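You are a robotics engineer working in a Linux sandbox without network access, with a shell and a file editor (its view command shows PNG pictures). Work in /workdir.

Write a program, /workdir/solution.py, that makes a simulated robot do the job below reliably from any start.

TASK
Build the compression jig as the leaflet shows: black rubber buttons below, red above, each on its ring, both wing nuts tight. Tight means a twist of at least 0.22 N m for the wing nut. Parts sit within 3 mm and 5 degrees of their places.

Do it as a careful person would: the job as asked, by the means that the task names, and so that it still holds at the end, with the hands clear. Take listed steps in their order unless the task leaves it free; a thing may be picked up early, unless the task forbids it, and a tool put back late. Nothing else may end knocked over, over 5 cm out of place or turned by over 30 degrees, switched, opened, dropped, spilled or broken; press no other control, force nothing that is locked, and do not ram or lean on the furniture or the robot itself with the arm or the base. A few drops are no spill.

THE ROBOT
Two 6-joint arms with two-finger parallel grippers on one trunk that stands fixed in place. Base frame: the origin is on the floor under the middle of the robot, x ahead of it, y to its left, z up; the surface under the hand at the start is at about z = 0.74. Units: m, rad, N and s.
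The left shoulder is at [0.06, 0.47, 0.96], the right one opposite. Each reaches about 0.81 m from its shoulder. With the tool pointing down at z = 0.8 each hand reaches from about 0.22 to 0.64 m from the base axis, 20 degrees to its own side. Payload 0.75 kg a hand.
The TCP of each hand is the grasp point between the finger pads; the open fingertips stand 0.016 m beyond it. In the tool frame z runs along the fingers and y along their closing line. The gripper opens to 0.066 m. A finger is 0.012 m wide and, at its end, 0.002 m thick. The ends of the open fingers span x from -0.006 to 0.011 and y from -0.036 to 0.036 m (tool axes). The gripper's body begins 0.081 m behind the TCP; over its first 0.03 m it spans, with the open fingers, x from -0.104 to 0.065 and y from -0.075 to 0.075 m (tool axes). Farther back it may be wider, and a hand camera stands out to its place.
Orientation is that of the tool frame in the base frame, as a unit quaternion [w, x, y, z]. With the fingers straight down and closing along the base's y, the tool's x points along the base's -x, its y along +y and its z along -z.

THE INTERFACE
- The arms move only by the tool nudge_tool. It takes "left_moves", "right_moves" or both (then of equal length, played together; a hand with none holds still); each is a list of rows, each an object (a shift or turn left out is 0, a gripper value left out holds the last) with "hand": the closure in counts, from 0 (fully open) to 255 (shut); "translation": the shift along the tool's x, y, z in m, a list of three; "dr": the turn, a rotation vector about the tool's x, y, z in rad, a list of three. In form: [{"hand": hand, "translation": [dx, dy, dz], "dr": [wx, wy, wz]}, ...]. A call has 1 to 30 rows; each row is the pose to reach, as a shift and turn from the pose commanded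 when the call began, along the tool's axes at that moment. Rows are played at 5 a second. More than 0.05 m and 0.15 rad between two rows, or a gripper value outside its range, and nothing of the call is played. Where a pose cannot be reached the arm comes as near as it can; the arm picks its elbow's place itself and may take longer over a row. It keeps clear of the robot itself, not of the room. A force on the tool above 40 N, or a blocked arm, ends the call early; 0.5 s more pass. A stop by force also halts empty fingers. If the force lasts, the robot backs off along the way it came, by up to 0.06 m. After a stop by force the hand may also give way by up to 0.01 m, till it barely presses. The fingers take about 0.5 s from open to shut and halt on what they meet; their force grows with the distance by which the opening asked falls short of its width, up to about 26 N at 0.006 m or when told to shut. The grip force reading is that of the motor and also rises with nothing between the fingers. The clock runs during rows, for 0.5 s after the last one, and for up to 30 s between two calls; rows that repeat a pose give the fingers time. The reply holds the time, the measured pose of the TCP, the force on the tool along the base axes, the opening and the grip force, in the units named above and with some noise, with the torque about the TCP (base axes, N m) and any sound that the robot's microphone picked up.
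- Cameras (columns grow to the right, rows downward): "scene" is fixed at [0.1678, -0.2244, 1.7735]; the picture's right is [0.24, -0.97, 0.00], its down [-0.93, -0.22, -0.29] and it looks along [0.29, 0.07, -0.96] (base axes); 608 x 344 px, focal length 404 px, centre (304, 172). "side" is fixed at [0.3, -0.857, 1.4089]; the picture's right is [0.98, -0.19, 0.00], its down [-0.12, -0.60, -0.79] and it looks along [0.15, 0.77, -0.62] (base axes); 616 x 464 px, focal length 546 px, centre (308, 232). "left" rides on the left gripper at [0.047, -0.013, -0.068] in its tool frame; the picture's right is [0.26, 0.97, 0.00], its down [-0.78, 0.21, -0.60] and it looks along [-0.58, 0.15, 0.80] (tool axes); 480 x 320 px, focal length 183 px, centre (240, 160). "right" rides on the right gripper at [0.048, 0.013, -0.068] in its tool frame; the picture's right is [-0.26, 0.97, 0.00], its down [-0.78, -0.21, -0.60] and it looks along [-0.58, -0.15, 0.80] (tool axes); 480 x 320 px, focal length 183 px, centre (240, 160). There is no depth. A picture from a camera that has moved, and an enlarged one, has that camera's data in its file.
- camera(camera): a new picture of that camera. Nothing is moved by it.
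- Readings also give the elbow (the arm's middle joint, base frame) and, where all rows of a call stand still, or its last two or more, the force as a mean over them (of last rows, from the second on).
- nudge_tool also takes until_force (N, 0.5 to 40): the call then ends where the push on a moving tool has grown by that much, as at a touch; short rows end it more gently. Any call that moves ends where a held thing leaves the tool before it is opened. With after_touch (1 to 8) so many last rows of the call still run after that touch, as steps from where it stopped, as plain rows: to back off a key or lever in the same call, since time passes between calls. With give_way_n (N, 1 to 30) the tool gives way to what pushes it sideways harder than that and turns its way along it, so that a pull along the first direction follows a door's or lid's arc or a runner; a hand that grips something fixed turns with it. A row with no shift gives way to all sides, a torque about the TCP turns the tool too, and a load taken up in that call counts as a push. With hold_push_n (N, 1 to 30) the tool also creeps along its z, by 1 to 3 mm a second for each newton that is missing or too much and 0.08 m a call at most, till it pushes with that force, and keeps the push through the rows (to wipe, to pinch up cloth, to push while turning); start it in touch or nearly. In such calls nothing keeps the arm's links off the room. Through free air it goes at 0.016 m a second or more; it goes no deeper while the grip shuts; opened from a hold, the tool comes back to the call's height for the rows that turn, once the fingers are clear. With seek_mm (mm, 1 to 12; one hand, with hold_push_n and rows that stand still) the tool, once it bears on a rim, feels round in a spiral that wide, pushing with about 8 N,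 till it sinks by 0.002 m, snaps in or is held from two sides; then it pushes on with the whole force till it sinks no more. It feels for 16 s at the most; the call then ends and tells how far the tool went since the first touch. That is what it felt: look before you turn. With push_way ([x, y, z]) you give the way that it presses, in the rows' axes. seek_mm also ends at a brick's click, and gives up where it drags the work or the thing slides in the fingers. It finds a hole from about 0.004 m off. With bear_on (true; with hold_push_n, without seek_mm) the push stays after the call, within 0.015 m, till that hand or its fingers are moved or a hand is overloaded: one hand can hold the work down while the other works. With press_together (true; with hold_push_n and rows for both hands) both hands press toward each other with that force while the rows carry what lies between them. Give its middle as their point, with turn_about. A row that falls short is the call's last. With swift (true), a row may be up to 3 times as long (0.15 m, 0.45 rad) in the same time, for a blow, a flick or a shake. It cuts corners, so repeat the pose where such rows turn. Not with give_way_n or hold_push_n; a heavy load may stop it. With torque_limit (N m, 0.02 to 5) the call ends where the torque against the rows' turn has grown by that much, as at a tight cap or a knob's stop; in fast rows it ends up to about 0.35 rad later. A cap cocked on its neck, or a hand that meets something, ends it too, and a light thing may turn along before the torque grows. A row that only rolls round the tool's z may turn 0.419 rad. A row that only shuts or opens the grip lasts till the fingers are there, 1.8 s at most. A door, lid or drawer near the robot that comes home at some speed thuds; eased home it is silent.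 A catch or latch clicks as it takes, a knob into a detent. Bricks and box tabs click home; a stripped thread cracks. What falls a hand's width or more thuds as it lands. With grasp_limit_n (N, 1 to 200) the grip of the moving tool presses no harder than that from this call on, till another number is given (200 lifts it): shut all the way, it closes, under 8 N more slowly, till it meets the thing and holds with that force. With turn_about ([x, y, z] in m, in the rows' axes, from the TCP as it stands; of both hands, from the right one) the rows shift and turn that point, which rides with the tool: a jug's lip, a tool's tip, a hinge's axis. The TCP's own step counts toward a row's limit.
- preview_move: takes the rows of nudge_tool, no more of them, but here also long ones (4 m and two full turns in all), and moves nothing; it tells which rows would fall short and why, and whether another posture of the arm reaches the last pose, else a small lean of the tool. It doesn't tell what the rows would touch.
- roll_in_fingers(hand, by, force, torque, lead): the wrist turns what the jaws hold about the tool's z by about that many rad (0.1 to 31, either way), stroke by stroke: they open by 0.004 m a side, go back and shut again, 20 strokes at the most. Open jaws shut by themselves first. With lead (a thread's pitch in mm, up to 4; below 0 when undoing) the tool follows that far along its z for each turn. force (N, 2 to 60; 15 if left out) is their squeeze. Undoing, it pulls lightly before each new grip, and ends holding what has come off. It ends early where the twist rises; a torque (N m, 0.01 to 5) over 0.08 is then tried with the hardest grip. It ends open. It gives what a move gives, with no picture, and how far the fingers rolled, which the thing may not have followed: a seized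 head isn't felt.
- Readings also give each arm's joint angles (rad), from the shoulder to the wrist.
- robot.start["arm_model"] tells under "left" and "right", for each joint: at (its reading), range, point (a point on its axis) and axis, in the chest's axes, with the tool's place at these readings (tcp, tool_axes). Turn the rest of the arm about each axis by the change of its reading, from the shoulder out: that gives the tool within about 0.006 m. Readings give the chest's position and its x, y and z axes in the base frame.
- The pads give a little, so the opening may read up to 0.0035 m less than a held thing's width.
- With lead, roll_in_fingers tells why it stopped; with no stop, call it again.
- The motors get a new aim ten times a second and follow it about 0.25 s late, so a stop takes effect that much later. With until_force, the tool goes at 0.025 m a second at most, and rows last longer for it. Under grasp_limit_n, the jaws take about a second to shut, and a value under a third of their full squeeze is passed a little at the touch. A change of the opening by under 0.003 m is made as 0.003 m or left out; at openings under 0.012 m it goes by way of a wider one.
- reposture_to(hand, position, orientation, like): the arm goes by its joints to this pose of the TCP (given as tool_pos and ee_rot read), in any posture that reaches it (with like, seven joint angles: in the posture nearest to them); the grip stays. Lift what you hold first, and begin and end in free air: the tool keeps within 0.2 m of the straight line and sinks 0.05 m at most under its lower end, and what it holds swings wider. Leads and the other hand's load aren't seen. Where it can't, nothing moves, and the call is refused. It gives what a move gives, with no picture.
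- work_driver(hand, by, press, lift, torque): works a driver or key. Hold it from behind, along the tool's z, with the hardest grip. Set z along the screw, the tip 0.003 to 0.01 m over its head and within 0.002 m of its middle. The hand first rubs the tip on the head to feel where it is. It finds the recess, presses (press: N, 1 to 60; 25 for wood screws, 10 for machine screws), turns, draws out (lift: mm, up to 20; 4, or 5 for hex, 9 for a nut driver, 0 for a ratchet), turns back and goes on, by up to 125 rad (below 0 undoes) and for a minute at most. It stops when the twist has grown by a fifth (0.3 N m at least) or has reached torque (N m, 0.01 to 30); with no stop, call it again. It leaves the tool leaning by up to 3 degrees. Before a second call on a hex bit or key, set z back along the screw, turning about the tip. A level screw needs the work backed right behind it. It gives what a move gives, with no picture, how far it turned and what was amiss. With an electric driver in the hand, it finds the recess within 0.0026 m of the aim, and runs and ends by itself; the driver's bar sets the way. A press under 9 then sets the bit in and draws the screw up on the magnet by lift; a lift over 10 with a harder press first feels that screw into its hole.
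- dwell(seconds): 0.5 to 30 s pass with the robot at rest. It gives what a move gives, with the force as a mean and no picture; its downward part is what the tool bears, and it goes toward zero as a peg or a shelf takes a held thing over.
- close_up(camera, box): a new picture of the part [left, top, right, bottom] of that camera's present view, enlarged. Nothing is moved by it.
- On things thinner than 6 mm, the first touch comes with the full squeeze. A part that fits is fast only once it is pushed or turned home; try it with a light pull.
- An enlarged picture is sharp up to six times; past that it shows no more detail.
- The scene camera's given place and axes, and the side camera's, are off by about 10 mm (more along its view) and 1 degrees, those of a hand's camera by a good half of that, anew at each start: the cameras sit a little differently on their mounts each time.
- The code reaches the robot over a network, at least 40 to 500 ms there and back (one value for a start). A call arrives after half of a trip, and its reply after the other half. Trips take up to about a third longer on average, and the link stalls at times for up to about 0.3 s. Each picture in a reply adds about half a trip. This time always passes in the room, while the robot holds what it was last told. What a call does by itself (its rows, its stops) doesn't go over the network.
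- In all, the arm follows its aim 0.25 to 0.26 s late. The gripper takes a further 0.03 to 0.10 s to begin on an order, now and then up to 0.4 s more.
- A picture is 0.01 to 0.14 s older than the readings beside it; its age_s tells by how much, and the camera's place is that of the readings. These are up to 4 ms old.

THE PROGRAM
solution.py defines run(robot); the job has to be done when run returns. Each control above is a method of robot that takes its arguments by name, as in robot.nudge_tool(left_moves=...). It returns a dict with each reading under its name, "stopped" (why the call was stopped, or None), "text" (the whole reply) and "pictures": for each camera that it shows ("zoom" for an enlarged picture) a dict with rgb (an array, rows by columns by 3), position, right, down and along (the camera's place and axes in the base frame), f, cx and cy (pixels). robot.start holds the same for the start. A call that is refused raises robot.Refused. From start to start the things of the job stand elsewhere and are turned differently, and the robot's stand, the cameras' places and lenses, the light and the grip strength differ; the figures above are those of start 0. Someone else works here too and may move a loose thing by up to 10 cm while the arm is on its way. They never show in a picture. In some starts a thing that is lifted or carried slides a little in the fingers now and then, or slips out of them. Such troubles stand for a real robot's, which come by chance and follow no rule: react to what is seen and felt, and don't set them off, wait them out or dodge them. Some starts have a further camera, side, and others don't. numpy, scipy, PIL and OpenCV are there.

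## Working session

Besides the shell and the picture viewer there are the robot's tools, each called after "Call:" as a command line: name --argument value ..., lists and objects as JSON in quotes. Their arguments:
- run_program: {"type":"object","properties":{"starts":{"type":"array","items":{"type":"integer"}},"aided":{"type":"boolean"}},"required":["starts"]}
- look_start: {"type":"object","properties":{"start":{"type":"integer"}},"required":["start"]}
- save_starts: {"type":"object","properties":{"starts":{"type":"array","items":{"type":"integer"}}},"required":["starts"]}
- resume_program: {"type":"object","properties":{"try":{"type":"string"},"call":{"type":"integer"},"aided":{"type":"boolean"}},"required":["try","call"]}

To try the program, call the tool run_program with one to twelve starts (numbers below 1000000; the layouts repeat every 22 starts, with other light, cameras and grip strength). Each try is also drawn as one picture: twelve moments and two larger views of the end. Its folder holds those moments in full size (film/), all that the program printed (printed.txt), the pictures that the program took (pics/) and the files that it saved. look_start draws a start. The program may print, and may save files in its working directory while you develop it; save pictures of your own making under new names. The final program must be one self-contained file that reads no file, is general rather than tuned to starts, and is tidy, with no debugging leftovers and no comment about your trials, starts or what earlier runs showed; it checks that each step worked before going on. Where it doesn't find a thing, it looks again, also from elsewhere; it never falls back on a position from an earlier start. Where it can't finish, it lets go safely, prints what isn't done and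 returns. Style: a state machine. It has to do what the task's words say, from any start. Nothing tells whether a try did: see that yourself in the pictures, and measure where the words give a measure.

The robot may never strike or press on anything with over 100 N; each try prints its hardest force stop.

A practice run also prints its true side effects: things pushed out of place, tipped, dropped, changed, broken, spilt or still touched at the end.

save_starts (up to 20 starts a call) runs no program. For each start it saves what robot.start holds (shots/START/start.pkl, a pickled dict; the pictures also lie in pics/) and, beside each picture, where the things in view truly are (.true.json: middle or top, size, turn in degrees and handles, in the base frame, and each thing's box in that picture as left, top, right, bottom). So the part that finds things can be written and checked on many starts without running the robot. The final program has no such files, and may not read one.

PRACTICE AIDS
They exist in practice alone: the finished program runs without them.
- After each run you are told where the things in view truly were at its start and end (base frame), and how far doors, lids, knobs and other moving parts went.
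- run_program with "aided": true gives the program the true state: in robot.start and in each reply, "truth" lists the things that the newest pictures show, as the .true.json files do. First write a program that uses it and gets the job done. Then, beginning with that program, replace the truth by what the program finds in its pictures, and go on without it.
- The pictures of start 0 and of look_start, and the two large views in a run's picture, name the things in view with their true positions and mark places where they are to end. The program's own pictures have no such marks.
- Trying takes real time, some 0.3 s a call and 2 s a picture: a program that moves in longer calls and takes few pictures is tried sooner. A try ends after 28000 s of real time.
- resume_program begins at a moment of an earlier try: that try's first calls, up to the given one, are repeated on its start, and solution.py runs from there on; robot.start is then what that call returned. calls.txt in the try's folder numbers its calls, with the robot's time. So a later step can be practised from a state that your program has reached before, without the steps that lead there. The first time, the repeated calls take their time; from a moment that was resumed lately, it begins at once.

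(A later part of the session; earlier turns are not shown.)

```bash
cd /workdir; cat src/80_build.py
```

```text
# ---------------------------------------------------------------- the state machine

HOVER = 45 * MM
PLATE_MASS = 0.5
MOST_SETBACKS = 30
BUTTON_TOLERANCE = 1.8 * MM
SEARCH_SPOTS = [(x, y, 0) for x in (-0.1, 0.1) for y in (-0.3, -0.1, 0.1, 0.3)]
THREAD_START, NUT_SEAT = 53 * MM, 45 * MM
CLEAR_OF_WINGS, STROKE_START, MOST_STROKES, TIGHTENING_TORQUE = 50 * MM, -PI / 2, 22, 0.3


class Builder:
    """The state machine. Each state does one step, checks it and returns the next state.

    survey -> calibrate -> choose;  choose -> drag | fetch | search | finish;  fetch -> deliver;
    deliver -> set_down | seat;  seat -> screw | inspect;  drag, set_down, screw, inspect -> choose.
    A setback in any state leads to recover and a new survey, and too many of them to give_up.
    """

    def __init__(self, robot):
        self.robot, self.bench = robot, Bench(robot)
        self.arms = [Arm(robot, side) for side in ("left", "right")]
        self.chance = np.random.default_rng(0)
        self.parked, self.calibrated, self.tight = set(), False, []
        self.route = self.wanted = self.load = self.planned = self.rest = self.pull = self.worker = None
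        self.failed_holds, self.setbacks, self.drags, self.repeats, self.searches = [], 0, 0, 0, 0

    def run(self):
        state = self.survey
        while state:
            try:
                state = state()
            except (Setback, self.robot.Refused) as setback:
                print(f"setback in {state.__name__}: {setback}")
                self.setbacks += 1
                state = self.recover if self.setbacks <= MOST_SETBACKS else self.give_up

    def note(self, trouble):
        """Counts a step that has to be repeated; too many of them for one part are a setback."""
        self.repeats += 1
        if self.repeats % 8 == 0:
            raise Setback(trouble)

    # moving about

    def cloud(self, arm, opening=None):
        carried = [self.load.points()] if self.load and self.load.arm is arm else []
        return np.vstack([finger_points(arm.width), finger_points(opening or arm.width), body_points(arm.side)] + carried)

    def travel(self, arm, goal, opening=None):
        """Takes a hand to a pose over the bench, with the other one out of the way."""
        for other in self.arms:
            if other is not arm:
                self.park(other)
        self.parked.discard(arm)
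        self.fly(arm, goal, opening)

    def fly(self, arm, goal, opening=None):
        relief = self.bench.relief() if self.bench.base else Relief([Thing("beam", pose())])
        speed = dict(pace=0.022, turn=0.11) if self.load and self.load.arm is arm else dict(pace=0.035, turn=0.22)
        arm.travel(goal, relief, self.cloud(arm, opening), (22 if self.calibrated else 50) * MM, opening=opening, **speed)

    def park(self, arm):
        if arm not in self.parked:
            side = -arm.chain.sign
            park = pose([0.22, 0.66 * side, 0.95], spin(2, 50 * DEG * side) @ DOWN)
            if self.load and self.load.arm is arm:
                park[:3, :3] = spin(2, arm.chain.sign * (arm.chain.inverse(park)[0] - arm.q[0])) @ arm.tool[:3, :3]
            self.fly(arm, park)
            self.parked.add(arm)

    def park_both(self):
        for arm in self.arms:
            self.park(arm)

    def nearest_arm(self, place):
        return min(self.arms, key=lambda arm: norm(arm.chain.shoulder - place))

    def rise(self, arm, by, **options):
        goal = shifted(arm.tool, UP * by)
        arm.go(arm.limited(arm.line(goal)), **options)

    def let_go(self, rise):
        """Opens the fingers just clear of the load and draws them up."""
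        arm, grip = self.load.arm, self.load.grip
        self.load, arm.payload = None, 0.0
        arm.play([arm.aim_for(arm.read)] * 3, max(grip.opening, arm.width + 6 * MM))
        self.rise(arm, rise, pace=0.014)

    # looking

    def obstructions(self, arm, tool):
        """What may hide the base from a hand: the parts on it and the hand's load."""
        carried = [(self.load.shape, tool @ self.load.held)] if self.load and self.load.arm is arm else []
        return [(thing.shape, thing.pose) for thing in self.bench.jig()] + carried

    def lookouts(self, arm, tool, opening, seats=()):
        """Poses near this one, and turned like it, from which the base and some seats are seen; the best first."""
        base, view, fingers = self.bench.base, View(arm.wide, pose()), finger_shapes(opening)[1]
        sideways = (0, -55, 55, -90, 90) if self.load and self.load.kind == "plate" else (0, -45, 45)
        shifts = np.array([(x, y, z) for x in range(-80, 81, 40) for y in sideways for z in (0, 30)]) * MM
        tools = shifted(np.tile(tool, (len(shifts), 1, 1)), shifts @ base.pose[:3, :3].T)
        clear = self.bench.relief().clearance(carry(tools, self.cloud(arm, opening)), coarse=True) > 8 * MM
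        ranked = []
        for k in np.flatnonzero(arm.reaches(arm.chain.inverse(tools)) & clear):
            view.camera, view.blockers = tools[k] @ arm.mount, [(fingers, tools[k])]
            others = self.obstructions(arm, tools[k])
            points = view.outline(base.shape, base.pose, others, gap=0)[0]
            stud_tops = len(set(np.sign(points[points[:, 2] > (STUD_TOP - 2) * MM, 0])))
            extent = np.ptp(points[:, 0]) if len(points) else 0
            shares = [view.share_seen(seat.shape, base.pose @ seat.pose, others) for seat in seats]
            ranked.append((len(points) / 250 + 0.15 * stud_tops + 3 * extent - 2.5 * norm(shifts[k])
                           + 1.5 * min(shares, default=0), k))
        return [tools[k] for _, k in sorted(ranked, reverse=True)] or [tool]

    def sight_base(self, arm, moved=0.0):
        """The pose of the base as this hand sees it; moved is how far it may have gone since it was last seen."""
        base, others = self.bench.base, self.obstructions(arm, arm.tool)
        view = arm.look(carry(base.pose, UP * 20 * MM), 0.1)
        fit = best_fit(view, base.shape, [base.pose], 5 * MM, [1.5 * MM] * 3 + [0.25 * DEG] * 3, others, base.pose,
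                       (6, 4, 3, 2, 2), tries=1, level=True)
        if moved or fit.trust < 0.7:
            reach = max(moved, 10 * MM)
            guesses = [twisted(base.pose, np.r_[0, 0, 0, 0, 0, k * reach / 0.4]) for k in sorted(range(-5, 6), key=abs)]
            wider = best_fit(view, base.shape, guesses, reach, [6 * MM, 6 * MM, 1.5 * MM, 0.4 * DEG, 0.4 * DEG, 0.1], others)
            fit = wider if moved or wider.evidence > fit.evidence + 0.1 * fit.count else fit
        if fit.trust < 0.5 or abs(fit.pose[2, 3] - BASE_TOP) > 7 * MM:
            raise Setback("the base is not where it was")
        base.pose = on_board(fit.pose)
        return fit.pose

    def sight_loose(self, arm, thing):
        """Updates the pose of a loose part from the hand camera."""
        large = thing.kind == "plate"
        view = arm.look(thing.place, thing.shape.radius + 16 * MM)
        others = [(t.shape, t.pose) for t in [self.bench.base] + self.bench.jig() + self.bench.loose
                  if t is not thing and norm(t.place - thing.place) < 0.2]
        ground, reaches = self.bench.ground(), (10, 6, 4, 3, 2)
        fit = locate(view, thing.kind, thing.place, (20 if large else 12) * MM, ground, others, reaches)
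        if fit and norm(fit.pose[:3, 3] - thing.place) > 3 * MM:
            again = locate(view, thing.kind, fit.pose[:3, 3], 6 * MM, ground, others, reaches)
            fit = again if again and again.trust > fit.trust else fit
        if not fit or fit.trust < 0.55:
            self.bench.decoys.append(thing.place.copy())
            raise Setback(f"the {thing.kind} is not where it was")
        thing.pose = fit.pose

    def sight_seated(self, arm, base, seat):
        """The part that is on or near a seat, or None if none is to be seen there."""
        view = arm.look(carry(base, seat.place), seat.shape.radius + 10 * MM)
        others = [(s.shape, base @ s.pose) for s in self.bench.built if s is not seat] + [(SHAPES["base"], base)]
        guesses = [base @ seat.pose @ pose(R=R) for R in (headings(12, 180) if seat.kind == "nut" else [np.eye(3)])]
        spread = [4 * MM, 4 * MM, (0.3 if seat.kind in BUTTONS else 1.5) * MM, DEG, DEG, 0.2]
        fit = best_fit(view, seat.shape, guesses, (7 if seat.kind in BUTTONS else 2) * MM, spread, others, level=True)
        return Thing(seat.kind, fit.pose) if fit.trust > 0.55 else None

    def sight_nut(self, arm, base, seat):
        """The pose of a nut on its stud; its seat is updated with the height and turn that are seen."""
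        guess = base @ seat.pose
        view = arm.look(guess[:3, 3], 28 * MM)
        turns = np.r_[0, -12, 12, -24, 24, 40:141:15] * DEG
        guesses = [guess @ pose(UP * rise * MM, R) for rise in (0, -4, -8) for R in spin(2, turns)]
        fit = best_fit(view, seat.shape, guesses, 4 * MM, [2 * MM, 2 * MM, 3 * MM, DEG, DEG, 0.3],
                       [(SHAPES["base"], base)], reaches=(10, 6, 4, 3, 2))
        if fit.trust < 0.45:
            raise Setback("the nut is not to be seen on its stud")
        seen = inv(base) @ fit.pose
        seat.pose = pose([*seat.place[:2], seen[2, 3]], spin(2, yaw_of(seen)))
        return pose(fit.pose[:3, 3], base[:3, :3] @ seat.pose[:3, :3])

    def slack_nuts(self):
        return [seat for seat in self.bench.built if seat.kind == "nut" and seat not in self.tight]

    # states

    def survey(self):
        self.park_both()
        self.bench.survey(self.load)
        if not self.calibrated:
            return self.calibrate
        if not self.load:
            return self.choose
        goal = self.route.goal if self.route.goal is None else self.bench.base.pose @ self.bench.open_seats()[0].pose
        self.route = Route(self.arms, self.bench, self.load.kind, goal, self.chance)
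        return self.deliver

    def calibrate(self):
        calibration = Calibration(self.arms, self.bench.base.pose)
        for arm in self.arms:
            tried, mounted = [], False
            while len(calibration.readings(arm)) < 6:
                if len(tried) == 12:
                    raise Setback(f"the {arm.side} hand does not see the base")
                self.travel(arm, calibration.next_view(arm, self.bench.relief(), tried))
                tried.append(arm.q)
                mounted = mounted or fit_mount(arm)
                if mounted:
                    calibration.add_view(arm)
                    self.bench.register(calibration.base)
        self.calibrated = True
        return self.choose

    def choose(self):
        """Decides what comes next: sliding the base within reach, clearing its way, or the next part."""
        seats = self.bench.open_seats()
        if not seats and self.slack_nuts():
            return self.screw
        if not seats:
            return self.finish
        site = Site(self.arms, self.bench)
        if site.shortfall(site.start) > (8 * MM if self.bench.built or self.drags > 4 else 0) and self.drags < 9:
            return self.plan_drag(site)
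        kind, goal = seats[0].kind, self.bench.base.pose @ seats[0].pose
        strays = [thing for thing in self.bench.loose if thing.corners[:, 2].min() > BASE_TOP - 3 * MM
                  and Site.gaps(site.start, np.r_[thing.place[:2], 0][None])[0] == 0]
        if strays:
            self.wanted = [min(strays, key=lambda thing: norm(thing.place - goal[:3, 3]))]
            goal = goal if self.wanted[0].kind == kind else None
        else:
            self.wanted = [thing for thing in self.bench.loose if thing.kind == kind]
        if not self.wanted:
            return self.search
        self.route = Route(self.arms, self.bench, self.wanted[0].kind, goal, self.chance, ignore=self.wanted)
        return self.fetch

    def plan_drag(self, site):
        for ends, shifts, states in site.plans(self.chance):
            hold = site.stud_hold(self.arms, ends[0], shifts[0])
            self.wanted = site.in_the_way(states)[:1]
            if self.wanted:
                self.route = Route(self.arms, self.bench, self.wanted[0].kind, None, self.chance,
                                   [Thing("base", base_at(state)) for state in states])
                if np.isfinite(self.route.pick(self.wanted[0])[0]):
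                    return self.fetch
            elif hold:
                self.pull = (*hold, ends[0], shifts[0])
                return self.drag
        self.drags += 1
        raise Setback("no way is found to slide the base within reach")

    def drag(self):
        """Takes the base by a stud and slides it over the board."""
        arm, tool, end, shift = self.pull
        base, stud = self.bench.base, [end * STUD_X * MM, 0, 0]
        self.drags += 1
        expected = carry(base.pose, stud)
        self.travel(arm, shifted(tool, UP * 75 * MM), STUD_GRIP.opening)
        self.sight_base(arm)
        tool = shifted(tool, carry(base.pose, stud) - expected)
        arm.settle(shifted(tool, UP * 75 * MM), within=2.5 * MM, height=6 * MM)
        arm.move(tool, pace=0.014)
        arm.settle(tool, within=1.5 * MM, height=3 * MM)
        if not 3 * MM < arm.shut(STUD_GRIP.force) < 12 * MM:
            raise Setback("the stud is not between the fingers")
        start = arm.tool
        arm.follow(arm.limited(arm.line(shifted(start, np.r_[shift + 5 * MM * unit(shift), 0]))), pace=0.006, free=False)
        arm.play([arm.aim_for(arm.read)] * 2)
        arm.grip(STUD_GRIP.opening)
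        state = state_of(base.pose)
        base.pose = base_at(dragged(state, end, (arm.tool - start)[:2, 3], Site.TRAILS[0]))
        self.rise(arm, 75 * MM, pace=0.014)
        self.sight_base(arm, 40 * MM)
        return self.choose

    def fetch(self):
        """Looks at a wanted part from close by and picks it up."""
        seen = None
        for _ in range(5):
            plans = [(*self.route.pick(thing, self.failed_holds, seen), thing) for thing in self.wanted]
            cost, arm, grip, tool, thing = min(plans, key=lambda plan: plan[0])
            if not np.isfinite(cost):
                if seen is not None:
                    self.bench.decoys.append(thing.place.copy())
                    raise Setback(f"no way is found to pick up the {thing.kind}")
                arm = self.nearest_arm(thing.place)
                views = viewpoints(arm, thing.place, self.bench.relief(), 25 * MM)
                if not len(views):
                    raise Setback(f"the {thing.kind} is out of reach")
                self.travel(arm, views[0])
            else:
                step = difference(shifted(tool, UP * HOVER), arm.tool)
                if seen is arm and norm(step[:3]) < 20 * MM and norm(step[3:]) < 22 * DEG:
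                    break
                self.travel(arm, shifted(tool, UP * HOVER), grip.opening)
            self.sight_loose(arm, thing)
            seen, self.wanted = arm, [thing]
        else:
            raise Setback(f"no way is found to pick up the {thing.kind}")
        self.failed_holds.append(tool)
        self.take(arm, grip, tool, thing)
        self.failed_holds.pop()
        return self.deliver

    def take(self, arm, grip, tool, thing):
        over = thing.corners[:, 2].max() + 4 * MM - carry(tool, grip.fingers)[:, 2].min()
        arm.move(shifted(tool, UP * over), pace=0.014, opening=grip.opening)
        arm.settle(shifted(tool, UP * over), within=1.2 * MM, height=3 * MM)
        arm.move(shifted(tool, -UP * grip.press), pace=0.006, free=False)
        if not grip.press:
            arm.settle(tool, within=1.3 * MM, height=1.0 * MM, tries=2, free=False)
        if arm.miss(tool, FINGERTIP)[2] > 3.5 * MM:
            raise Setback(f"the fingers do not get down to the {thing.kind}")
        arm.shut(grip.force)
        load = Load(arm, grip, thing)
        if not load.is_held():
            raise Setback(f"the fingers have missed the {thing.kind}")
        self.load, arm.payload = load, PLATE_MASS * (thing.kind == "plate")
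        self.bench.loose.remove(thing)
        self.rise(arm, 35 * MM, pace=0.01)
        load.sight()

    def deliver(self):
        """Decides whether the load goes to its seat, or down on the board to be gripped anew."""
        load = self.load
        self.planned, self.rest = self.route.put(load.arm, load.grip, load.held)
        return self.seat if self.rest is None else self.set_down

    def set_down(self):
        load, arm = self.load, self.load.arm
        self.travel(arm, shifted(self.planned, UP * 30 * MM))
        load.sight()
        part = self.planned @ load.held
        lowest = min(carry(part, load.shape.corners)[:, 2].min(), carry(self.planned, load.grip.fingers)[:, 2].min())
        tool = shifted(self.planned, np.r_[(self.rest - part)[:2, 3], BOARD_TOP - lowest])
        arm.move(shifted(tool, UP * 6 * MM), pace=0.012)
        arm.move(shifted(tool, -UP * MM), pace=0.003, free=False)
        if arm.miss(tool, FINGERTIP)[2] > 1.5 * MM:
            arm.nudge(shifted(tool, -UP * MM), FINGERTIP, SHORT_REACH, free=False)
        thing = Thing(load.kind, pose([*load.pose[:2, 3], self.rest[2, 3]], self.rest[:3, :3]))
        self.bench.loose.append(thing)
        self.let_go(HOVER)
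        self.sight_loose(arm, thing)
        self.note(f"the {thing.kind} does not come to lie as it should")
        if self.route.goal is None:
            return self.choose
        self.wanted = [thing]
        return self.fetch

    def seat(self):
        """Brings the load over its seat, and sets it on its ring or slips it down its stud."""
        load, arm, seat = self.load, self.load.arm, self.bench.open_seats()[0]
        clear = 12 * MM if seat.kind in BUTTONS else STUD_TOP * MM - seat.corners[:, 2].min()
        self.travel(arm, self.lookouts(arm, shifted(self.planned, UP * (clear + 22 * MM)), arm.width)[0])
        seen = load.sight(self.bench.base)
        seating = Seating(load, self.sight_base(arm), seat, self.planned)
        if not seen or norm(difference(seating.tool(0), self.planned)[3:]) > 12 * DEG:
            self.note(f"the {seat.kind} does not lie still in the fingers")
            return self.deliver
        if norm(seating.miss()[:2]) > 8 * MM:
            self.travel(arm, seating.tool(clear + 12 * MM))
        if seat.kind in BUTTONS:
            seating.set_on_ring()
        else:
            seating.slip_on(clear)
            seating.slide_down((THREAD_START - NUT_SEAT) * (seat.kind == "nut"))
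        if seat.kind == "nut":
            seat.pose = pose(seat.place + UP * seating.miss()[2], spin(2, yaw_of(inv(seating.base) @ load.pose)))
        self.let_go(max(BASE_TOP + (STUD_TOP + 14) * MM - carry(arm.tool, FINGERTIP)[2], 35 * MM))
        self.bench.built.append(seat)
        self.worker = arm
        return self.inspect

    def inspect(self):
        """Checks the part that was set last, and its neighbours if it is a button; strays count as loose again."""
        arm, bench, last = self.worker, self.bench, self.bench.built[-1]
        unseen = [seat for seat in bench.built if seat.kind == last.kind] if last.kind in BUTTONS else [last]
        tried = []
        while unseen and len(tried) < 3:
            lookouts = self.lookouts(arm, arm.tool, FULL_OPENING, unseen)
            tried.append(next((T for T in lookouts if all(norm(T - t) > 35 * MM for t in tried)), lookouts[0]))
            self.travel(arm, tried[-1], FULL_OPENING)
            base = self.sight_base(arm)
            for seat, thing in [(seat, self.sight_seated(arm, base, seat)) for seat in unseen]:
                if thing:
                    unseen.remove(seat)
                    if seat.kind in BUTTONS and norm((carry(inv(base), thing.place) - seat.place)[:2]) > BUTTON_TOLERANCE:
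                        bench.built.remove(seat)
                        bench.loose.append(thing)
        if unseen:
            bench.built = [seat for seat in bench.built if seat not in unseen]
            raise Setback(f"the {last.kind} is not to be seen on its seat")
        self.repeats = 0
        return self.choose

    def screw(self):
        """Runs a nut down its stud in half turns, and tightens it."""
        seat = self.slack_nuts()[0]
        hub, base = GRIPS["nut"][0], self.bench.base.pose

        def hold(arm, nut):
            """The grip on the hub from which the wrist has half a turn before it."""
            tools = hub.candidates(nut[None], np.zeros(1))[0]
            return tools[abs(arm.chain.sign * arm.chain.inverse(tools)[:, 5] - STROKE_START).argmin()]

        arm = self.nearest_arm(carry(base, seat.place))
        self.travel(arm, shifted(hold(arm, base @ seat.pose), UP * 32 * MM), CLEAR_OF_WINGS)
        base = self.sight_base(arm)
        nut = self.sight_nut(arm, base, seat)
        arm.move(hold(arm, nut), pace=0.008)
        for _ in range(MOST_STROKES):
            nut = self.sight_nut(arm, base, seat)
            tool = hold(arm, nut)
            arm.settle(tool, within=1.0 * MM, height=1.2 * MM, tries=3)
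            if not -5 * MM < arm.shut(hub.force) - hub.width < 3 * MM:
                raise Setback("the hub of the nut is not between the fingers")
            height = seat.corners[:, 2].min()
            start = arm.tool
            stopped = self.stroke(arm, nut, base, slow=height < NUT_SEAT + 2.5 * MM)
            seat.pose = seat.pose @ pose(R=spin(2, yaw_of(arm.tool) - yaw_of(start)))
            arm.play([arm.aim_for(arm.read)] * 3, CLEAR_OF_WINGS)
            if stopped and "torque" in stopped and height < NUT_SEAT + 2.5 * MM:
                self.rise(arm, 35 * MM, pace=0.014)
                self.tight.append(seat)
                return self.choose
            nut = pose(nut[:3, 3], base[:3, :3] @ seat.pose[:3, :3])
            arm.go(arm.limited(self.arc(arm, nut, base, arm.chain.inverse(hold(arm, nut))[5] - arm.q[5])), turn=0.35)
        raise Setback("the nut does not come tight")

    @staticmethod
    def arc(arm, nut, base, roll, sink=0.0):
        """Joint waypoints that turn the hand about a nut's axis by this angle of its last joint."""
        axis, start = pose(nut[:3, 3], base[:3, :3]), arm.tool
        angles = np.linspace(0, -arm.chain.sign * roll, int(abs(roll) / 0.3) + 2)[1:]
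        return arm.chain.inverse(axis @ pose(-UP * sink, spin(2, angles)) @ inv(axis) @ start)

    def stroke(self, arm, nut, base, slow):
        """Turns the held nut clockwise; returns why the robot stopped early, if it did."""
        roll = arm.chain.sign * (STROKE_START + PI) - arm.q[5]
        return arm.follow(arm.limited(self.arc(arm, nut, base, roll, 1.5 * MM)), turn=0.06 if slow else 0.3,
                          free=False, relax=False, torque_limit=TIGHTENING_TORQUE)

    def search(self):
        """Looks over the board with a hand camera, a few places at a time, for a part that has not been found."""
        kind, views = self.bench.open_seats()[0].kind, []
        spots = [self.bench.base.place, *carry(self.bench.board.pose, SEARCH_SPOTS)]
        for _ in range(3):
            spot = spots[self.searches % len(spots)]
            self.searches += 1
            arm = self.nearest_arm(spot)
            for tool in viewpoints(arm, spot, self.bench.relief(), 30 * MM)[:1]:
                self.travel(arm, tool, FULL_OPENING)
                views.append(arm.look(spot, 0.3))
        self.park_both()
        self.bench.survey(None, views)
        if not any(thing.kind == kind for thing in self.bench.loose):
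            raise Setback(f"a {kind} is not to be found")
        return self.choose

    def recover(self):
        """Gets both hands clear, keeping a load that is still held."""
        if self.load and not self.load.is_held():
            self.load.arm.payload, self.load = 0.0, None
        for arm in self.arms:
            if arm not in self.parked:
                if not (self.load and self.load.arm is arm):
                    arm.grip(max(arm.opening, arm.width + 10 * MM))
                self.rise(arm, np.clip(0.87 - arm.tool[2, 3], 5 * MM, 90 * MM), pace=0.012)
        return self.survey

    def finish(self):
        self.park_both()
        print("the jig is built and both wing nuts are tight")

    def give_up(self):
        """Puts down what is held, gets the hands clear and tells what is left undone."""
        for step in (self.recover, self.unload, self.recover, self.park_both):
            try:
                step()
            except (Setback, self.robot.Refused) as setback:
                print(f"setback in giving up: {setback}")
        undone = [f"set a {seat.kind}" for seat in self.bench.open_seats()]
        print("not done:", ", ".join(undone + ["tighten a nut"] * (2 - len(self.tight))))

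    def unload(self):
        if self.load:
            self.route = Route(self.arms, self.bench, self.load.kind, None, self.chance)
            self.deliver()()


def run(robot):
    Builder(robot).run()
```

```bash
cd /workdir; cat src/60_plan.py; cat src/40_parts.py
```

```text
# ---------------------------------------------------------------- planning how to hold and move a part

LEAN_STEP = 5 * DEG
LEANS = np.arange(-9, 8) * LEAN_STEP
REGRASP_COST = 3.0


def finger_points(opening):
    """Points on the lower parts of both fingers, in the tool's frame."""
    return np.array([(x, side * (opening / MM / 2 + y), 15.05 - back)
                     for back in (0, 3, 7, 12, 18, 26, 36, 48, 62)
                     for x in np.linspace(-1.6 - 0.363 * back, 8.4 + 0.191 * back, 3)
                     for y in (0.44 + 0.1 * back, 2 + 0.462 * back) for side in (1, -1)]) * MM


def body_points(side):
    """Points on the gripper's body, its camera and the wrist, in the tool's frame."""
    across = np.linspace(-75, 75, 11)
    body = [(x, y, -81) for x in np.linspace(-104, 65, 12) for y in across]
    rear = [(x, y, z) for x, z in ((-118, -111), (-118, -140), (65, -111)) for y in across]
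    lens = NOMINAL_MOUNT[side][:3, 3] + np.array([4.5, 0, -6]) * MM
    camera = lens + 12 * MM * np.vstack([UP, unit(headings(60)[..., 0] + UP), headings(90)[..., 0]])
    return np.vstack([np.array(body + rear) * MM, camera, circle(-0.2 * UP, 0.045, 1)[::2, :3]])


class Grip:
    """A way to hold a kind of part (lengths in mm, angles in degrees).

    The fingers close along the part's direction `closing`, or across its axis if that is None, and always level.
    Their tips go `sink` below the part's point `at`, or up to `give` less where something is in the way.
    They must not point along `shun`, where they would reach across the rest of the part.
    The part may be let go up to `tip` degrees off a pose of rest, and then drops into it.
    """

    def __init__(self, width, force, sink, give, tip, closing=None, reference=2, at=(0, 0, 0), shun=(0, 0, 0), slant=8,
                 play=4.5, gap=0.8, middle=3.4, corner=4.5, two_faced=True, seats=True, cost=0.0):
        self.width, self.opening = width * MM, min(width + 2 * play, 62) * MM
        self.sink, self.give, self.gap, self.at = sink * MM, give * MM, gap * MM, np.array(at) * MM
        self.force, self.tip, self.slant, self.shun = force, tip * DEG, slant * DEG, np.array(shun, float)
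        self.closing, self.reference, self.middle, self.corner = closing, reference, middle * MM, corner * MM
        self.period, self.seats, self.cost = PI if two_faced else 2 * PI, seats, cost
        self.fingers, self.press = finger_points(self.opening), 5 * MM * (gap < 0)

    def angle(self, held):
        """How far the part is pitched in the fingers; held is its pose in the tool's frame."""
        return wrap(np.arctan2(held[..., 0, self.reference], -held[..., 2, self.reference]), self.period)

    def settled(self, held):
        """The pose in the tool's frame to which the shutting fingers bring a part."""
        if self.closing is None:
            now, then = held[:3, 2], unit(held[:3, 2] * [1, 0, 1])
        else:
            now = unit(held[:3, :3] @ self.closing)
            then = np.array([0, np.sign(now[1]), 0])
        turned = rot_exp(np.cross(now, then)) @ held[:3, :3]
        return pose(carry(held, self.at) * [1, 0, 1] - turned @ self.at, turned)

    def candidates(self, poses, leans):
        """Tool poses for a part at each of these poses, and the number of the pose that each is for."""
        if self.closing is None:
            axes = poses[:, :3, 2]
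            downhill = np.where(lean_of(poses) > self.slant / 2, np.arctan2(axes[:, 1], axes[:, 0]), 0)
            yaws = downhill[:, None] + np.arange(24) * 15 * DEG
            fitting = abs(spin(2, yaws)[..., 1] @ axes[:, :, None])[..., 0] < np.sin(self.slant)
        else:
            axes = poses[:, :3, :3] @ self.closing
            yaws = np.arctan2(axes[:, 1], axes[:, 0])[:, None] + [PI / 2, -PI / 2]
            fitting = np.repeat(abs(axes[:, 2:]) < np.sin(self.slant), 2, axis=1)
        which = np.repeat(np.nonzero(fitting)[0], len(leans))
        leans, yaws = (grid.ravel() for grid in np.meshgrid(leans, yaws[fitting]))
        R = spin(2, yaws) @ spin(1, leans) @ DOWN
        along = self.middle - self.corner * np.clip(np.sin(leans) / 0.45, -1, 1)
        contact = np.stack([along, 0 * along, 0 * along + FINGERTIP[2]], -1)
        corner_drop = 5 * MM * abs(np.sin(leans)) + (along - FINGERTIP[0]) * np.sin(leans)
        places = carry(poses[which], self.at[None])[:, 0] - (R @ contact[..., None])[..., 0]
        allowed = (poses[which, :3, :3] @ self.shun * R[..., 2]).sum(1) < 0.2
        return pose(places + UP * (corner_drop - self.sink)[:, None], R)[allowed], which[allowed]

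    def rate(self, arm, tools, relief, lift):
        """The cost of each tool pose, infinite if it is out of reach or blocked, and the poses raised clear."""
        cost, tools = np.full(len(tools), np.inf), tools.copy()
        q, high = arm.chain.inverse(tools), arm.chain.inverse(shifted(tools, UP * lift))
        good = arm.reaches(q, 0.08) & arm.reaches(high, 0.04) & (abs(q[:, 5] - high[:, 5]) < 1)
        q, fingers = q[good], carry(tools[good], self.fingers)
        rise = np.maximum(self.gap - relief.clearance(fingers), 0)
        crowded = np.clip(self.gap - rise - relief.clearance(fingers, coarse=True), 0, 5 * MM)
        room = rise + relief.clearance(carry(tools[good], body_points(arm.side)), coarse=True)
        bend = np.minimum(q[:, 2], high[good, 2]) - ELBOW_BEND
        cost[good] = np.where(
            (rise <= self.give) & (room > 4 * MM),
            self.cost + (lean_of(tools[good]) / (30 * DEG)) ** 2 + rise / min(self.give, 3 * MM) * (self.sink > 0) + crowded / (8 * MM)
            + np.maximum(1.5 - room / (12 * MM), 0) + 2.5 * np.maximum(0.55 - bend, 0)
            + 0.3 * q[:, 3] ** 2 + 0.04 * q[:, 5] ** 2 + 2 * np.maximum(abs(q[:, 5]) - 2.5, 0)
            + 15 * np.maximum(q[:, 1] - JOINT_HIGH[1] + 0.12, 0), np.inf)
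        tools[good, 2, 3] += rise
        return cost, tools


BUTTON_GRIP = Grip(29, 14, sink=5.3, give=4.3, tip=50)
WING_GRIP = dict(force=10, sink=7, give=6, tip=20, reference=1, slant=23, play=4, corner=2.5, seats=False, cost=1.0)
GRIPS = {
    "black": [BUTTON_GRIP], "red": [BUTTON_GRIP],
    "spacer": [Grip(22, 18, sink=3.8, give=4.5, tip=50, play=4)],
    "washer": [Grip(23, 18, sink=2.2, give=1.8, tip=15, play=4)],
    "plate": [Grip(50, 200, sink=6.5, give=4, tip=0, closing=(0, 1, 0), two_faced=False)],
    "nut": [Grip(16, 15, sink=2, give=1.5, tip=10, closing=(0, 1, 0), at=(0, 0, -5), middle=1.5, play=6,
                 two_faced=False),
            Grip(40, 6, sink=8.5, give=5, tip=20, closing=(1, 0, 0), at=(0, 0, 2), slant=22, gap=-0.5,
                 two_faced=False, seats=False),
            *[Grip(14.5, closing=(0, 0, 1), at=(15 * s, 0, 1.2), shun=(s, 0, 0), **WING_GRIP) for s in (1, -1)],
            *[Grip(10.5, closing=(0.82, 0, -0.57 * s), at=(14.5 * s, 0, 2.3), shun=(0.57 * s, 0, 0.82), **WING_GRIP)
              for s in (1, -1)]]}
TABLE_SIZE = 2, max(map(len, GRIPS.values())), round(2 * PI / LEAN_STEP)
STUD_GRIP = Grip(8, 200, sink=0, give=45, tip=0, play=9, gap=9, corner=0)


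class Holds:
    """All the workable ways for the arms to hold a part at some poses; arrays with one entry for each way."""

    def __init__(self, arms, kind, poses, relief, lift=45 * MM, seating=False):
        columns = []
        for number, grip in enumerate(GRIPS[kind]):
            if seating and not grip.seats:
                continue
            tools, which = grip.candidates(poses, np.zeros(1) if seating and kind == "nut" else LEANS)
            angles = grip.angle(np.swapaxes(tools[:, :3, :3], 1, 2) @ poses[which, :3, :3])
            for index, arm in enumerate(arms):
                cost, raised = grip.rate(arm, tools, relief, lift)
                rows = (cost, raised, which, angles, np.full(len(cost), index), np.full(len(cost), number))
                columns.append([row[np.isfinite(cost)] for row in rows])
        self.cost, self.tools, self.which, self.angle, self.arm, self.grip = map(np.concatenate, zip(*columns))
        self.key = self.arm, self.grip, np.round(self.angle / LEAN_STEP).astype(int)

    def table(self, extra=0.0):
        """The least cost for each arm, grip and pitch in the fingers."""
        least = np.full(TABLE_SIZE, np.inf)
        np.minimum.at(least, self.key, self.cost + extra)
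        return least


def tipping_cost(angle, grip):
    return np.where(abs(angle) < grip.tip + 0.6 * LEAN_STEP, (angle / (25 * DEG)) ** 2, np.inf)


class Route:
    """How to get one kind of part to a goal: at once, or by way of rests on the board where it is gripped anew.

    With no goal, any rest will do.
    """

    def __init__(self, arms, bench, kind, goal, chance, keep_out=(), ignore=()):
        self.arms, self.bench, self.kind, self.goal, self.chance = arms, bench, kind, goal, chance
        self.grips, relief = GRIPS[kind], bench.relief(without=ignore if len(ignore) == 1 else ())
        self.poses = self.rest_poses(Relief(bench.furniture() + [bench.base] + bench.loose + list(keep_out)))
        self.rests = Holds(arms, kind, self.poses, relief)
        self.to_go = np.full(TABLE_SIZE, np.inf)
        self.value = 2.0 * (lean_of(self.poses) > 1)
        if goal is None:
            self.to_go = self.by_rest()
            return
        goals = goal[None] @ pose(R=headings(15, 180) if kind == "nut" else np.eye(3)[None])
        lift = 45 * MM if kind in BUTTONS else BASE_TOP + (STUD_TOP + 25) * MM - goal[2, 3]
        self.ends = Holds(arms, kind, goals, relief, lift, seating=True)
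        self.to_go = self.ends.table()
        for _ in range(3):
            self.value = np.full(len(self.poses), np.inf)
            np.minimum.at(self.value, self.rests.which, self.rests.cost + self.to_go[self.rests.key])
            self.to_go = np.minimum(self.to_go, self.by_rest())

    def rest_poses(self, relief):
        """Poses of rest on free spots all over the board."""
        room = cv2.distanceTransform((abs(relief.fine - BOARD_TOP) < MM).astype(np.uint8), cv2.DIST_L2, 5) * MM
        free = np.argwhere(room[::4, ::4] > min(SHAPES[self.kind].radius + 14 * MM, 70 * MM)) * 4
        spots = list(free[self.chance.integers(len(free), size=1)]) if len(free) else []
        apart = np.full(len(free), np.inf)
        while 0 < len(spots) < 30:
            apart = np.minimum(apart, norm(free - spots[-1], axis=1))
            spots.append(free[apart.argmax()])
        turns = {"nut": [*headings(30, 180), *headings(30) @ LYING], "plate": headings(30, 180)}
        poses = np.array([laid(self.kind, R, spot * MM + Relief.CORNER, BOARD_TOP)
                          for spot in spots for R in turns.get(self.kind, [np.eye(3)])]).reshape(-1, 4, 4)
        if self.kind == "plate":
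            rim = BOARD_RIM.outline(UP, 40 * MM)[:, [1, 0, 2]] * [0.09, 0.03, 0] / [*BOARD_HALF[::-1], 1]
            poses = poses[(abs(relief.under(carry(poses, rim), coarse=True) - BOARD_TOP) < MM).all(1)]
        return poses

    def by_rest(self):
        """The cost to go for a part in the hand that is first put down."""
        table = self.rests.table(REGRASP_COST + self.value[self.rests.which])
        for number, grip in enumerate(self.grips):
            table[:, number] = np.min([np.roll(table[:, number], k, -1) + tipping_cost(k * LEAN_STEP, grip)
                                       for k in range(-10, 11)], axis=0)
        return table

    def turning_cost(self, holds):
        """Prefers holds that leave each hand turned much as it is."""
        now = np.array([arm.tool for arm in self.arms])[holds.arm]
        return 0.04 * norm(now[:, :3, :3] - holds.tools[:, :3, :3], axis=(1, 2))

    def pick(self, thing, failed=(), ready=None):
        """The cost, arm, grip and tool pose of the best way to pick a thing up.

        Ways that failed are avoided, and those near the pose of an arm that stands ready are preferred.
        """
        holds = Holds(self.arms, self.kind, thing.pose[None], self.bench.relief(without=[thing]))
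        cost = holds.cost + self.to_go[holds.key] + self.turning_cost(holds)
        if ready:
            near = norm(holds.tools[:, :3, :3] - ready.tool[:3, :3], axis=(1, 2)) < 0.5
            cost -= 0.7 * near * (holds.arm == self.arms.index(ready))
        for tool in failed:
            cost += 1.5 * (norm(holds.tools - tool, axis=(1, 2)) < 0.5) * (norm(thing.place - tool[:3, 3]) < 0.04)
        if not np.isfinite(cost).any():
            return np.inf, None, None, None
        best = cost.argmin()
        return cost[best], self.arms[holds.arm[best]], self.grips[holds.grip[best]], holds.tools[best]

    def put(self, arm, grip, held):
        """The tool pose in which to let go of a held part, and its pose of rest, or None if that is the goal."""
        choices = []
        for holds in [self.rests] + ([] if self.goal is None else [self.ends]):
            off = wrap(holds.angle - grip.angle(held), grip.period)
            if holds is self.rests:
                cost = holds.cost + REGRASP_COST + self.value[holds.which].clip(None, 50) + tipping_cost(off, grip)
            else:
                cost = holds.cost + np.where(abs(off) < 9 * DEG, (off / (4 * DEG)) ** 2, np.inf)
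            cost[(holds.arm != self.arms.index(arm)) | (holds.grip != self.grips.index(grip))] = np.inf
            if np.isfinite(cost).any():
                best = (cost + self.turning_cost(holds)).argmin()
                rest = self.poses[holds.which[best]] if holds is self.rests else None
                choices.append((cost[best], len(choices), holds.tools[best], rest))
        if not choices:
            raise Setback(f"there is nowhere to put the {self.kind} as it is held")
        return min(choices)[2:]


# ---------------------------------------------------------------- planning where to slide the base

def state_of(base):
    return np.array([base[0, 3], base[1, 3], yaw_of(base)])


def base_at(states):
    return pose(np.concatenate([states[..., :2], np.full_like(states[..., :1], BASE_TOP)], -1), spin(2, states[..., 2]))


def direction(angle):
    return np.stack([np.cos(angle), np.sin(angle)], -1)


def dragged(states, ends, shifts, trail):
    """States (x, y, yaw) of the base after one stud (end 1 or -1) is drawn straight; it follows like a trailer."""
    ahead = states[..., 2] + PI * (ends < 0)
    hitch = states[..., :2] + STUD_X * MM * direction(ahead) + shifts
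    off = wrap(ahead - np.arctan2(shifts[..., 1], shifts[..., 0]))
    turn = 2 * np.arctan(np.tan(off / 2) * np.exp(-norm(shifts, axis=-1) / trail)) - off
    return np.concatenate([hitch - STUD_X * MM * direction(ahead + turn), (states[..., 2] + turn)[..., None]], -1)


class Site:
    """Judges places for the base by the arms' reach, and plans drags that bring it to a good one."""

    TRAILS = (0.15, 0.11, 0.22)

    def __init__(self, arms, bench):
        self.bench, self.start = bench, state_of(bench.base.pose)
        self.shoulders = np.array([arm.chain.shoulder[:2] for arm in arms])
        self.nut_shoulder, self.plate_shoulder = self.nearest("peg"), self.nearest("risers")
        self.fixed = np.array([(*carry(t.pose, [x * MM, 0, 0])[:2], radius * MM) for t in bench.fixtures
                               for x, radius in {"risers": [(x, 29) for x in range(-66, 67, 22)],
                                                 "peg": [(0, 13)]}.get(t.kind, ())]).reshape(-1, 3)
        self.movable = [thing for thing in bench.loose if thing.kind not in STANDS]
        self.discs = np.array([(*t.place[:2], t.shape.radius) for t in self.movable]).reshape(-1, 3)

    def nearest(self, kind):
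        places = [t.place[:2] for t in self.bench.fixtures if t.kind == kind] or [self.start[:2]]
        return self.shoulders[norm(self.shoulders - np.mean(places, 0), axis=1).argmin()]

    def overhang(self, states):
        local = carry(inv(self.bench.board.pose), base_at(states)[..., :3, 3])
        return (abs(local[..., :2]) - BOARD_HALF).max(-1)

    def shortfall(self, states):
        """By how much (m) the base is too far for turning the nuts or lowering the plates, or too near an edge."""
        axis = direction(states[..., 2])
        studs = [states[..., :2] + axis * x * MM for x in STUDS]
        wrists = [states[..., :2] + axis * lean for lean in (-0.05, 0.05)]
        return np.max([*[norm(stud - self.nut_shoulder, axis=-1) - 0.578 for stud in studs],
                       *[BEAM_FRONT + 0.075 - stud[..., 0] for stud in studs],
                       np.minimum(*[norm(wrist - self.plate_shoulder, axis=-1) for wrist in wrists]) - 0.585,
                       self.overhang(states) + 0.03], axis=0)

    @staticmethod
    def gaps(states, discs):
        """Distances from the base's slab to discs (x, y, radius)."""
        offsets, axis = discs[:, :2] - states[..., None, :2], direction(states[..., None, 2])
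        along, across = (offsets * axis).sum(-1), offsets[..., 0] * axis[..., 1] - offsets[..., 1] * axis[..., 0]
        return np.hypot(np.maximum(abs(along) - 0.095, 0), np.maximum(abs(across) - 0.035, 0)) - discs[:, 2]

    def sweep(self, ends, shifts, trail):
        """States along plans of drags: plan, drag, moment."""
        states, moments = np.tile(self.start, (len(ends), 1)), []
        for k in range(ends.shape[1]):
            moments.append(dragged(states[:, None], ends[:, k, None],
                                   shifts[:, k, None] * np.linspace(0, 1, 7)[:, None], trail))
            states = moments[-1][:, -1]
        return np.stack(moments, 1)

    def cost(self, ends, shifts):
        swept = np.stack([self.sweep(ends, shifts, trail) for trail in self.TRAILS], 3)
        wanted = np.minimum(self.gaps(self.start, self.fixed) - 2 * MM, 12 * MM)
        scrape = np.maximum(wanted - self.gaps(swept, self.fixed).min((1, 2, 3)), 0).sum(-1)
        in_the_way = (self.gaps(swept, self.discs).min((1, 2, 3)) < 8 * MM).sum(-1)
        edge = np.maximum(self.overhang(swept).max((1, 2, 3)) - max(self.overhang(self.start) + 3 * MM, -0.025), 0)
        states = swept[:, :, [0, -1], 0]
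        ahead = direction(states[..., 2]) * ends[..., None, None]
        hitches = states[..., :2] + ahead * STUD_X * MM
        reach = norm(hitches[..., None, :] - self.shoulders, axis=-1).max(2).min(-1)
        pushing = np.maximum(-(ahead[:, :, 0] * unit(shifts)).sum(-1) - 0.2, 0)
        return (150 * np.maximum(self.shortfall(states[:, -1, -1]) + 10 * MM, 0) + 600 * (scrape + edge)
                + 1.2 * in_the_way + (1 + 4 * norm(shifts, axis=-1) + 6 * pushing
                                      + 8 * np.maximum(reach - 0.58, 0) + 100 * np.maximum(reach - 0.66, 0)).sum(1))

    def plans(self, chance):
        """Plans of one to three drags, the best first: ends, shifts and the states that the base goes through."""
        found = []
        for count in (1, 2, 3):
            ends, shifts = chance.choice([-1, 1], (900, count)), chance.normal(0, 0.08, (900, count, 2))
            for scatter in (0.04, 0.025, 0.015, 0.01, 0.005, 0.003):
                best = np.repeat(self.cost(ends, shifts).argsort()[:25], 16)
                noise = chance.normal(0, scatter, (len(best), count, 2))
                noise[::16] = 0
                ends, shifts = ends[best], shifts[best] + noise
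            cost = self.cost(ends, shifts)
            found += [(cost[k], ends[k], shifts[k]) for k in cost.argsort()[:40:10]]
        return [(ends, shifts, np.vstack([self.sweep(ends[None], shifts[None], t).reshape(-1, 3) for t in self.TRAILS]))
                for _, ends, shifts in sorted(found, key=lambda plan: plan[0])]

    def in_the_way(self, states):
        return [t for t, gap in zip(self.movable, self.gaps(states, self.discs).min(0)) if gap < 8 * MM]

    def stud_hold(self, arms, end, shift):
        """The arm and tool pose with which a stud can be gripped and drawn all the way, or None."""
        first = base_at(self.start) @ pose([end * STUD_X * MM, 0, 0])
        tools, totals = STUD_GRIP.candidates(first[None], LEANS)[0], []
        reliefs = []
        for share in (0, 0.5, 1):
            base = Thing("base", base_at(dragged(self.start, end, share * shift, self.TRAILS[0])))
            stack = [Thing(seat.kind, base.pose @ seat.pose) for seat in self.bench.built]
            reliefs.append((share, Relief(self.bench.furniture() + self.bench.loose + [base] + stack)))
        for arm in arms:
            raised = STUD_GRIP.rate(arm, tools, reliefs[0][1], 75 * MM)[1]
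            cost = sum(STUD_GRIP.rate(arm, shifted(raised, np.r_[share * shift, 0]), relief, 75 * MM)[0]
                       for share, relief in reliefs)
            rolls = [arm.chain.inverse(shifted(raised, np.r_[share * shift, 0]))[:, 5] for share in (0, 1)]
            cost += 1.5 * abs(raised[:, :2, 0] @ unit(shift)) + np.where(abs(rolls[0] - rolls[1]) < 2, 0, np.inf)
            totals.append((cost.min(), len(totals), arm, raised[cost.argmin()]))
        return min(totals)[2:] if np.isfinite(min(totals)[0]) else None


# ---------------------------------------------------------------- the parts (sizes in mm)

TABLE, BOARD_TOP = 0.740, 0.752
BASE_TOP = BOARD_TOP + 12 * MM
STUD_X, STUD_TOP, RING_X = 70, 65, 36
STUDS, RINGS = (-STUD_X, STUD_X), (-RING_X, 0, RING_X)
THREAD_PITCH = 1.25 * MM
WING = np.array([[6, -8.7], [14.7, -6], [20, 1], [18.9, 8.5], [12.3, 8.5], [6.2, -1]])
BOARD_HALF = np.array([160, 350]) * MM
BEAM_FRONT = 0.195


def wing(side):
    return Block(*[np.c_[side * WING[:, 0], [y] * 6, WING[:, 1]] for y in (-1.85, 1.85)])


SHAPES = {
    "base": Shape([Block.box(189, 69.5, -11.9, 0)] + [Drum(3.95, 0, STUD_TOP - 1.1, x) for x in STUDS],
                  [((x, 0, 0), 15.6, 1) for x in RINGS] + [((x, 0, STUD_TOP), 3, 0) for x in STUDS]),
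    "plate": Shape([Block.box(169.3, 49.5, -4, 4)],
                   [((x, 0, 4), 15.6, 1) for x in RINGS] + [((x, 0, 4), 4.7, 0) for x in STUDS]),
    "spacer": Shape([Drum(10.9, -4.8, 4.8, bore=4.9)]),
    "washer": Shape([Drum(11.5, -2, 2, bore=4.4)]),
    "black": Shape([Drum(14.4, -6, 6)]),
    "red": Shape([Drum(14.4, -6, 6)]),
    "nut": Shape([Drum(8, -10, 0, bore=4.4), wing(1), wing(-1)]),
    "board": Shape([Block.box(*2 * BOARD_HALF / MM, -12, 0)]),
    "risers": Shape([Block.box(160, 44, -10, 0)]),
    "peg": Shape([Drum(9, -8, 0)]),
    "leaflet": Shape([Block.box(140 - x, 440, 0, 2.3 * x + 9, middle=70 + x / 2) for x in range(0, 124, 4)]),
    "beam": Shape([Block.box(2 * BEAM_FRONT / MM, 1220, 0, 850)])}
BOARD_RIM = Shape([], lines=SHAPES["board"].solids[0].lines[4:8])
STANDS = {"plate": "risers", "washer": "peg"}

# The leaflet's steps: the part, where along the base it goes, and how high its underside then is.
LAYERS = (("spacer", STUDS, 0), ("black", RINGS, 0), ("plate", (0,), 12.5),
          ("spacer", STUDS, 20.5), ("red", RINGS, 20.5), ("plate", (0,), 33),
          ("washer", STUDS, 41), ("nut", STUDS, 45))
BUTTONS = ("black", "red")


class Thing:
    """Something on the bench, or, with its pose given in the base's frame, a seat of the jig."""

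    def __init__(self, kind, T):
        self.kind, self.shape, self.pose = kind, SHAPES[kind], T

    @property
    def place(self):
        return self.pose[:3, 3]

    @property
    def corners(self):
        return carry(self.pose, self.shape.corners)


def laid(kind, R, place, level):
    """The pose with the orientation R in which a part touches a level surface at this place."""
    return pose([place[0], place[1], level - (SHAPES[kind].corners @ R[2]).min()], R)


def leaflet_seats():
    return [Thing(kind, laid(kind, np.eye(3), (x * MM, 0), level * MM)) for kind, row, level in LAYERS for x in row]


class Relief:
    """Height maps of some things, a millimetre to the cell: a fine one, and a coarse one with wide margins."""

    CORNER, SIZE = np.array([-0.1, -0.9]), np.array([1200, 1800])

    def __init__(self, things):
        self.fine, self.coarse = np.full((2, *self.SIZE), TABLE, np.float32)
        solids = [carry(thing.pose, solid.corners) for thing in things for solid in thing.shape.solids]
        for corners in sorted(solids, key=lambda corners: corners[:, 2].max()):
            hull = cv2.convexHull(self.cells(corners)[:, ::-1].astype(np.int32))
            for heights, margin in ((self.fine, 1), (self.coarse, 8)):
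                cv2.fillConvexPoly(heights, hull, corners[:, 2].max())
                cv2.polylines(heights, [hull], True, corners[:, 2].max(), 2 * margin)

    def cells(self, points):
        return np.clip(((points[..., :2] - self.CORNER) / MM + 0.5).astype(int), 0, self.SIZE - 1)

    def under(self, points, coarse=False):
        cells = self.cells(points)
        return (self.coarse if coarse else self.fine)[cells[..., 0], cells[..., 1]].astype(float)

    def clearance(self, points, coarse=False):
        return (points[..., 2] - self.under(points, coarse)).min(-1)
```

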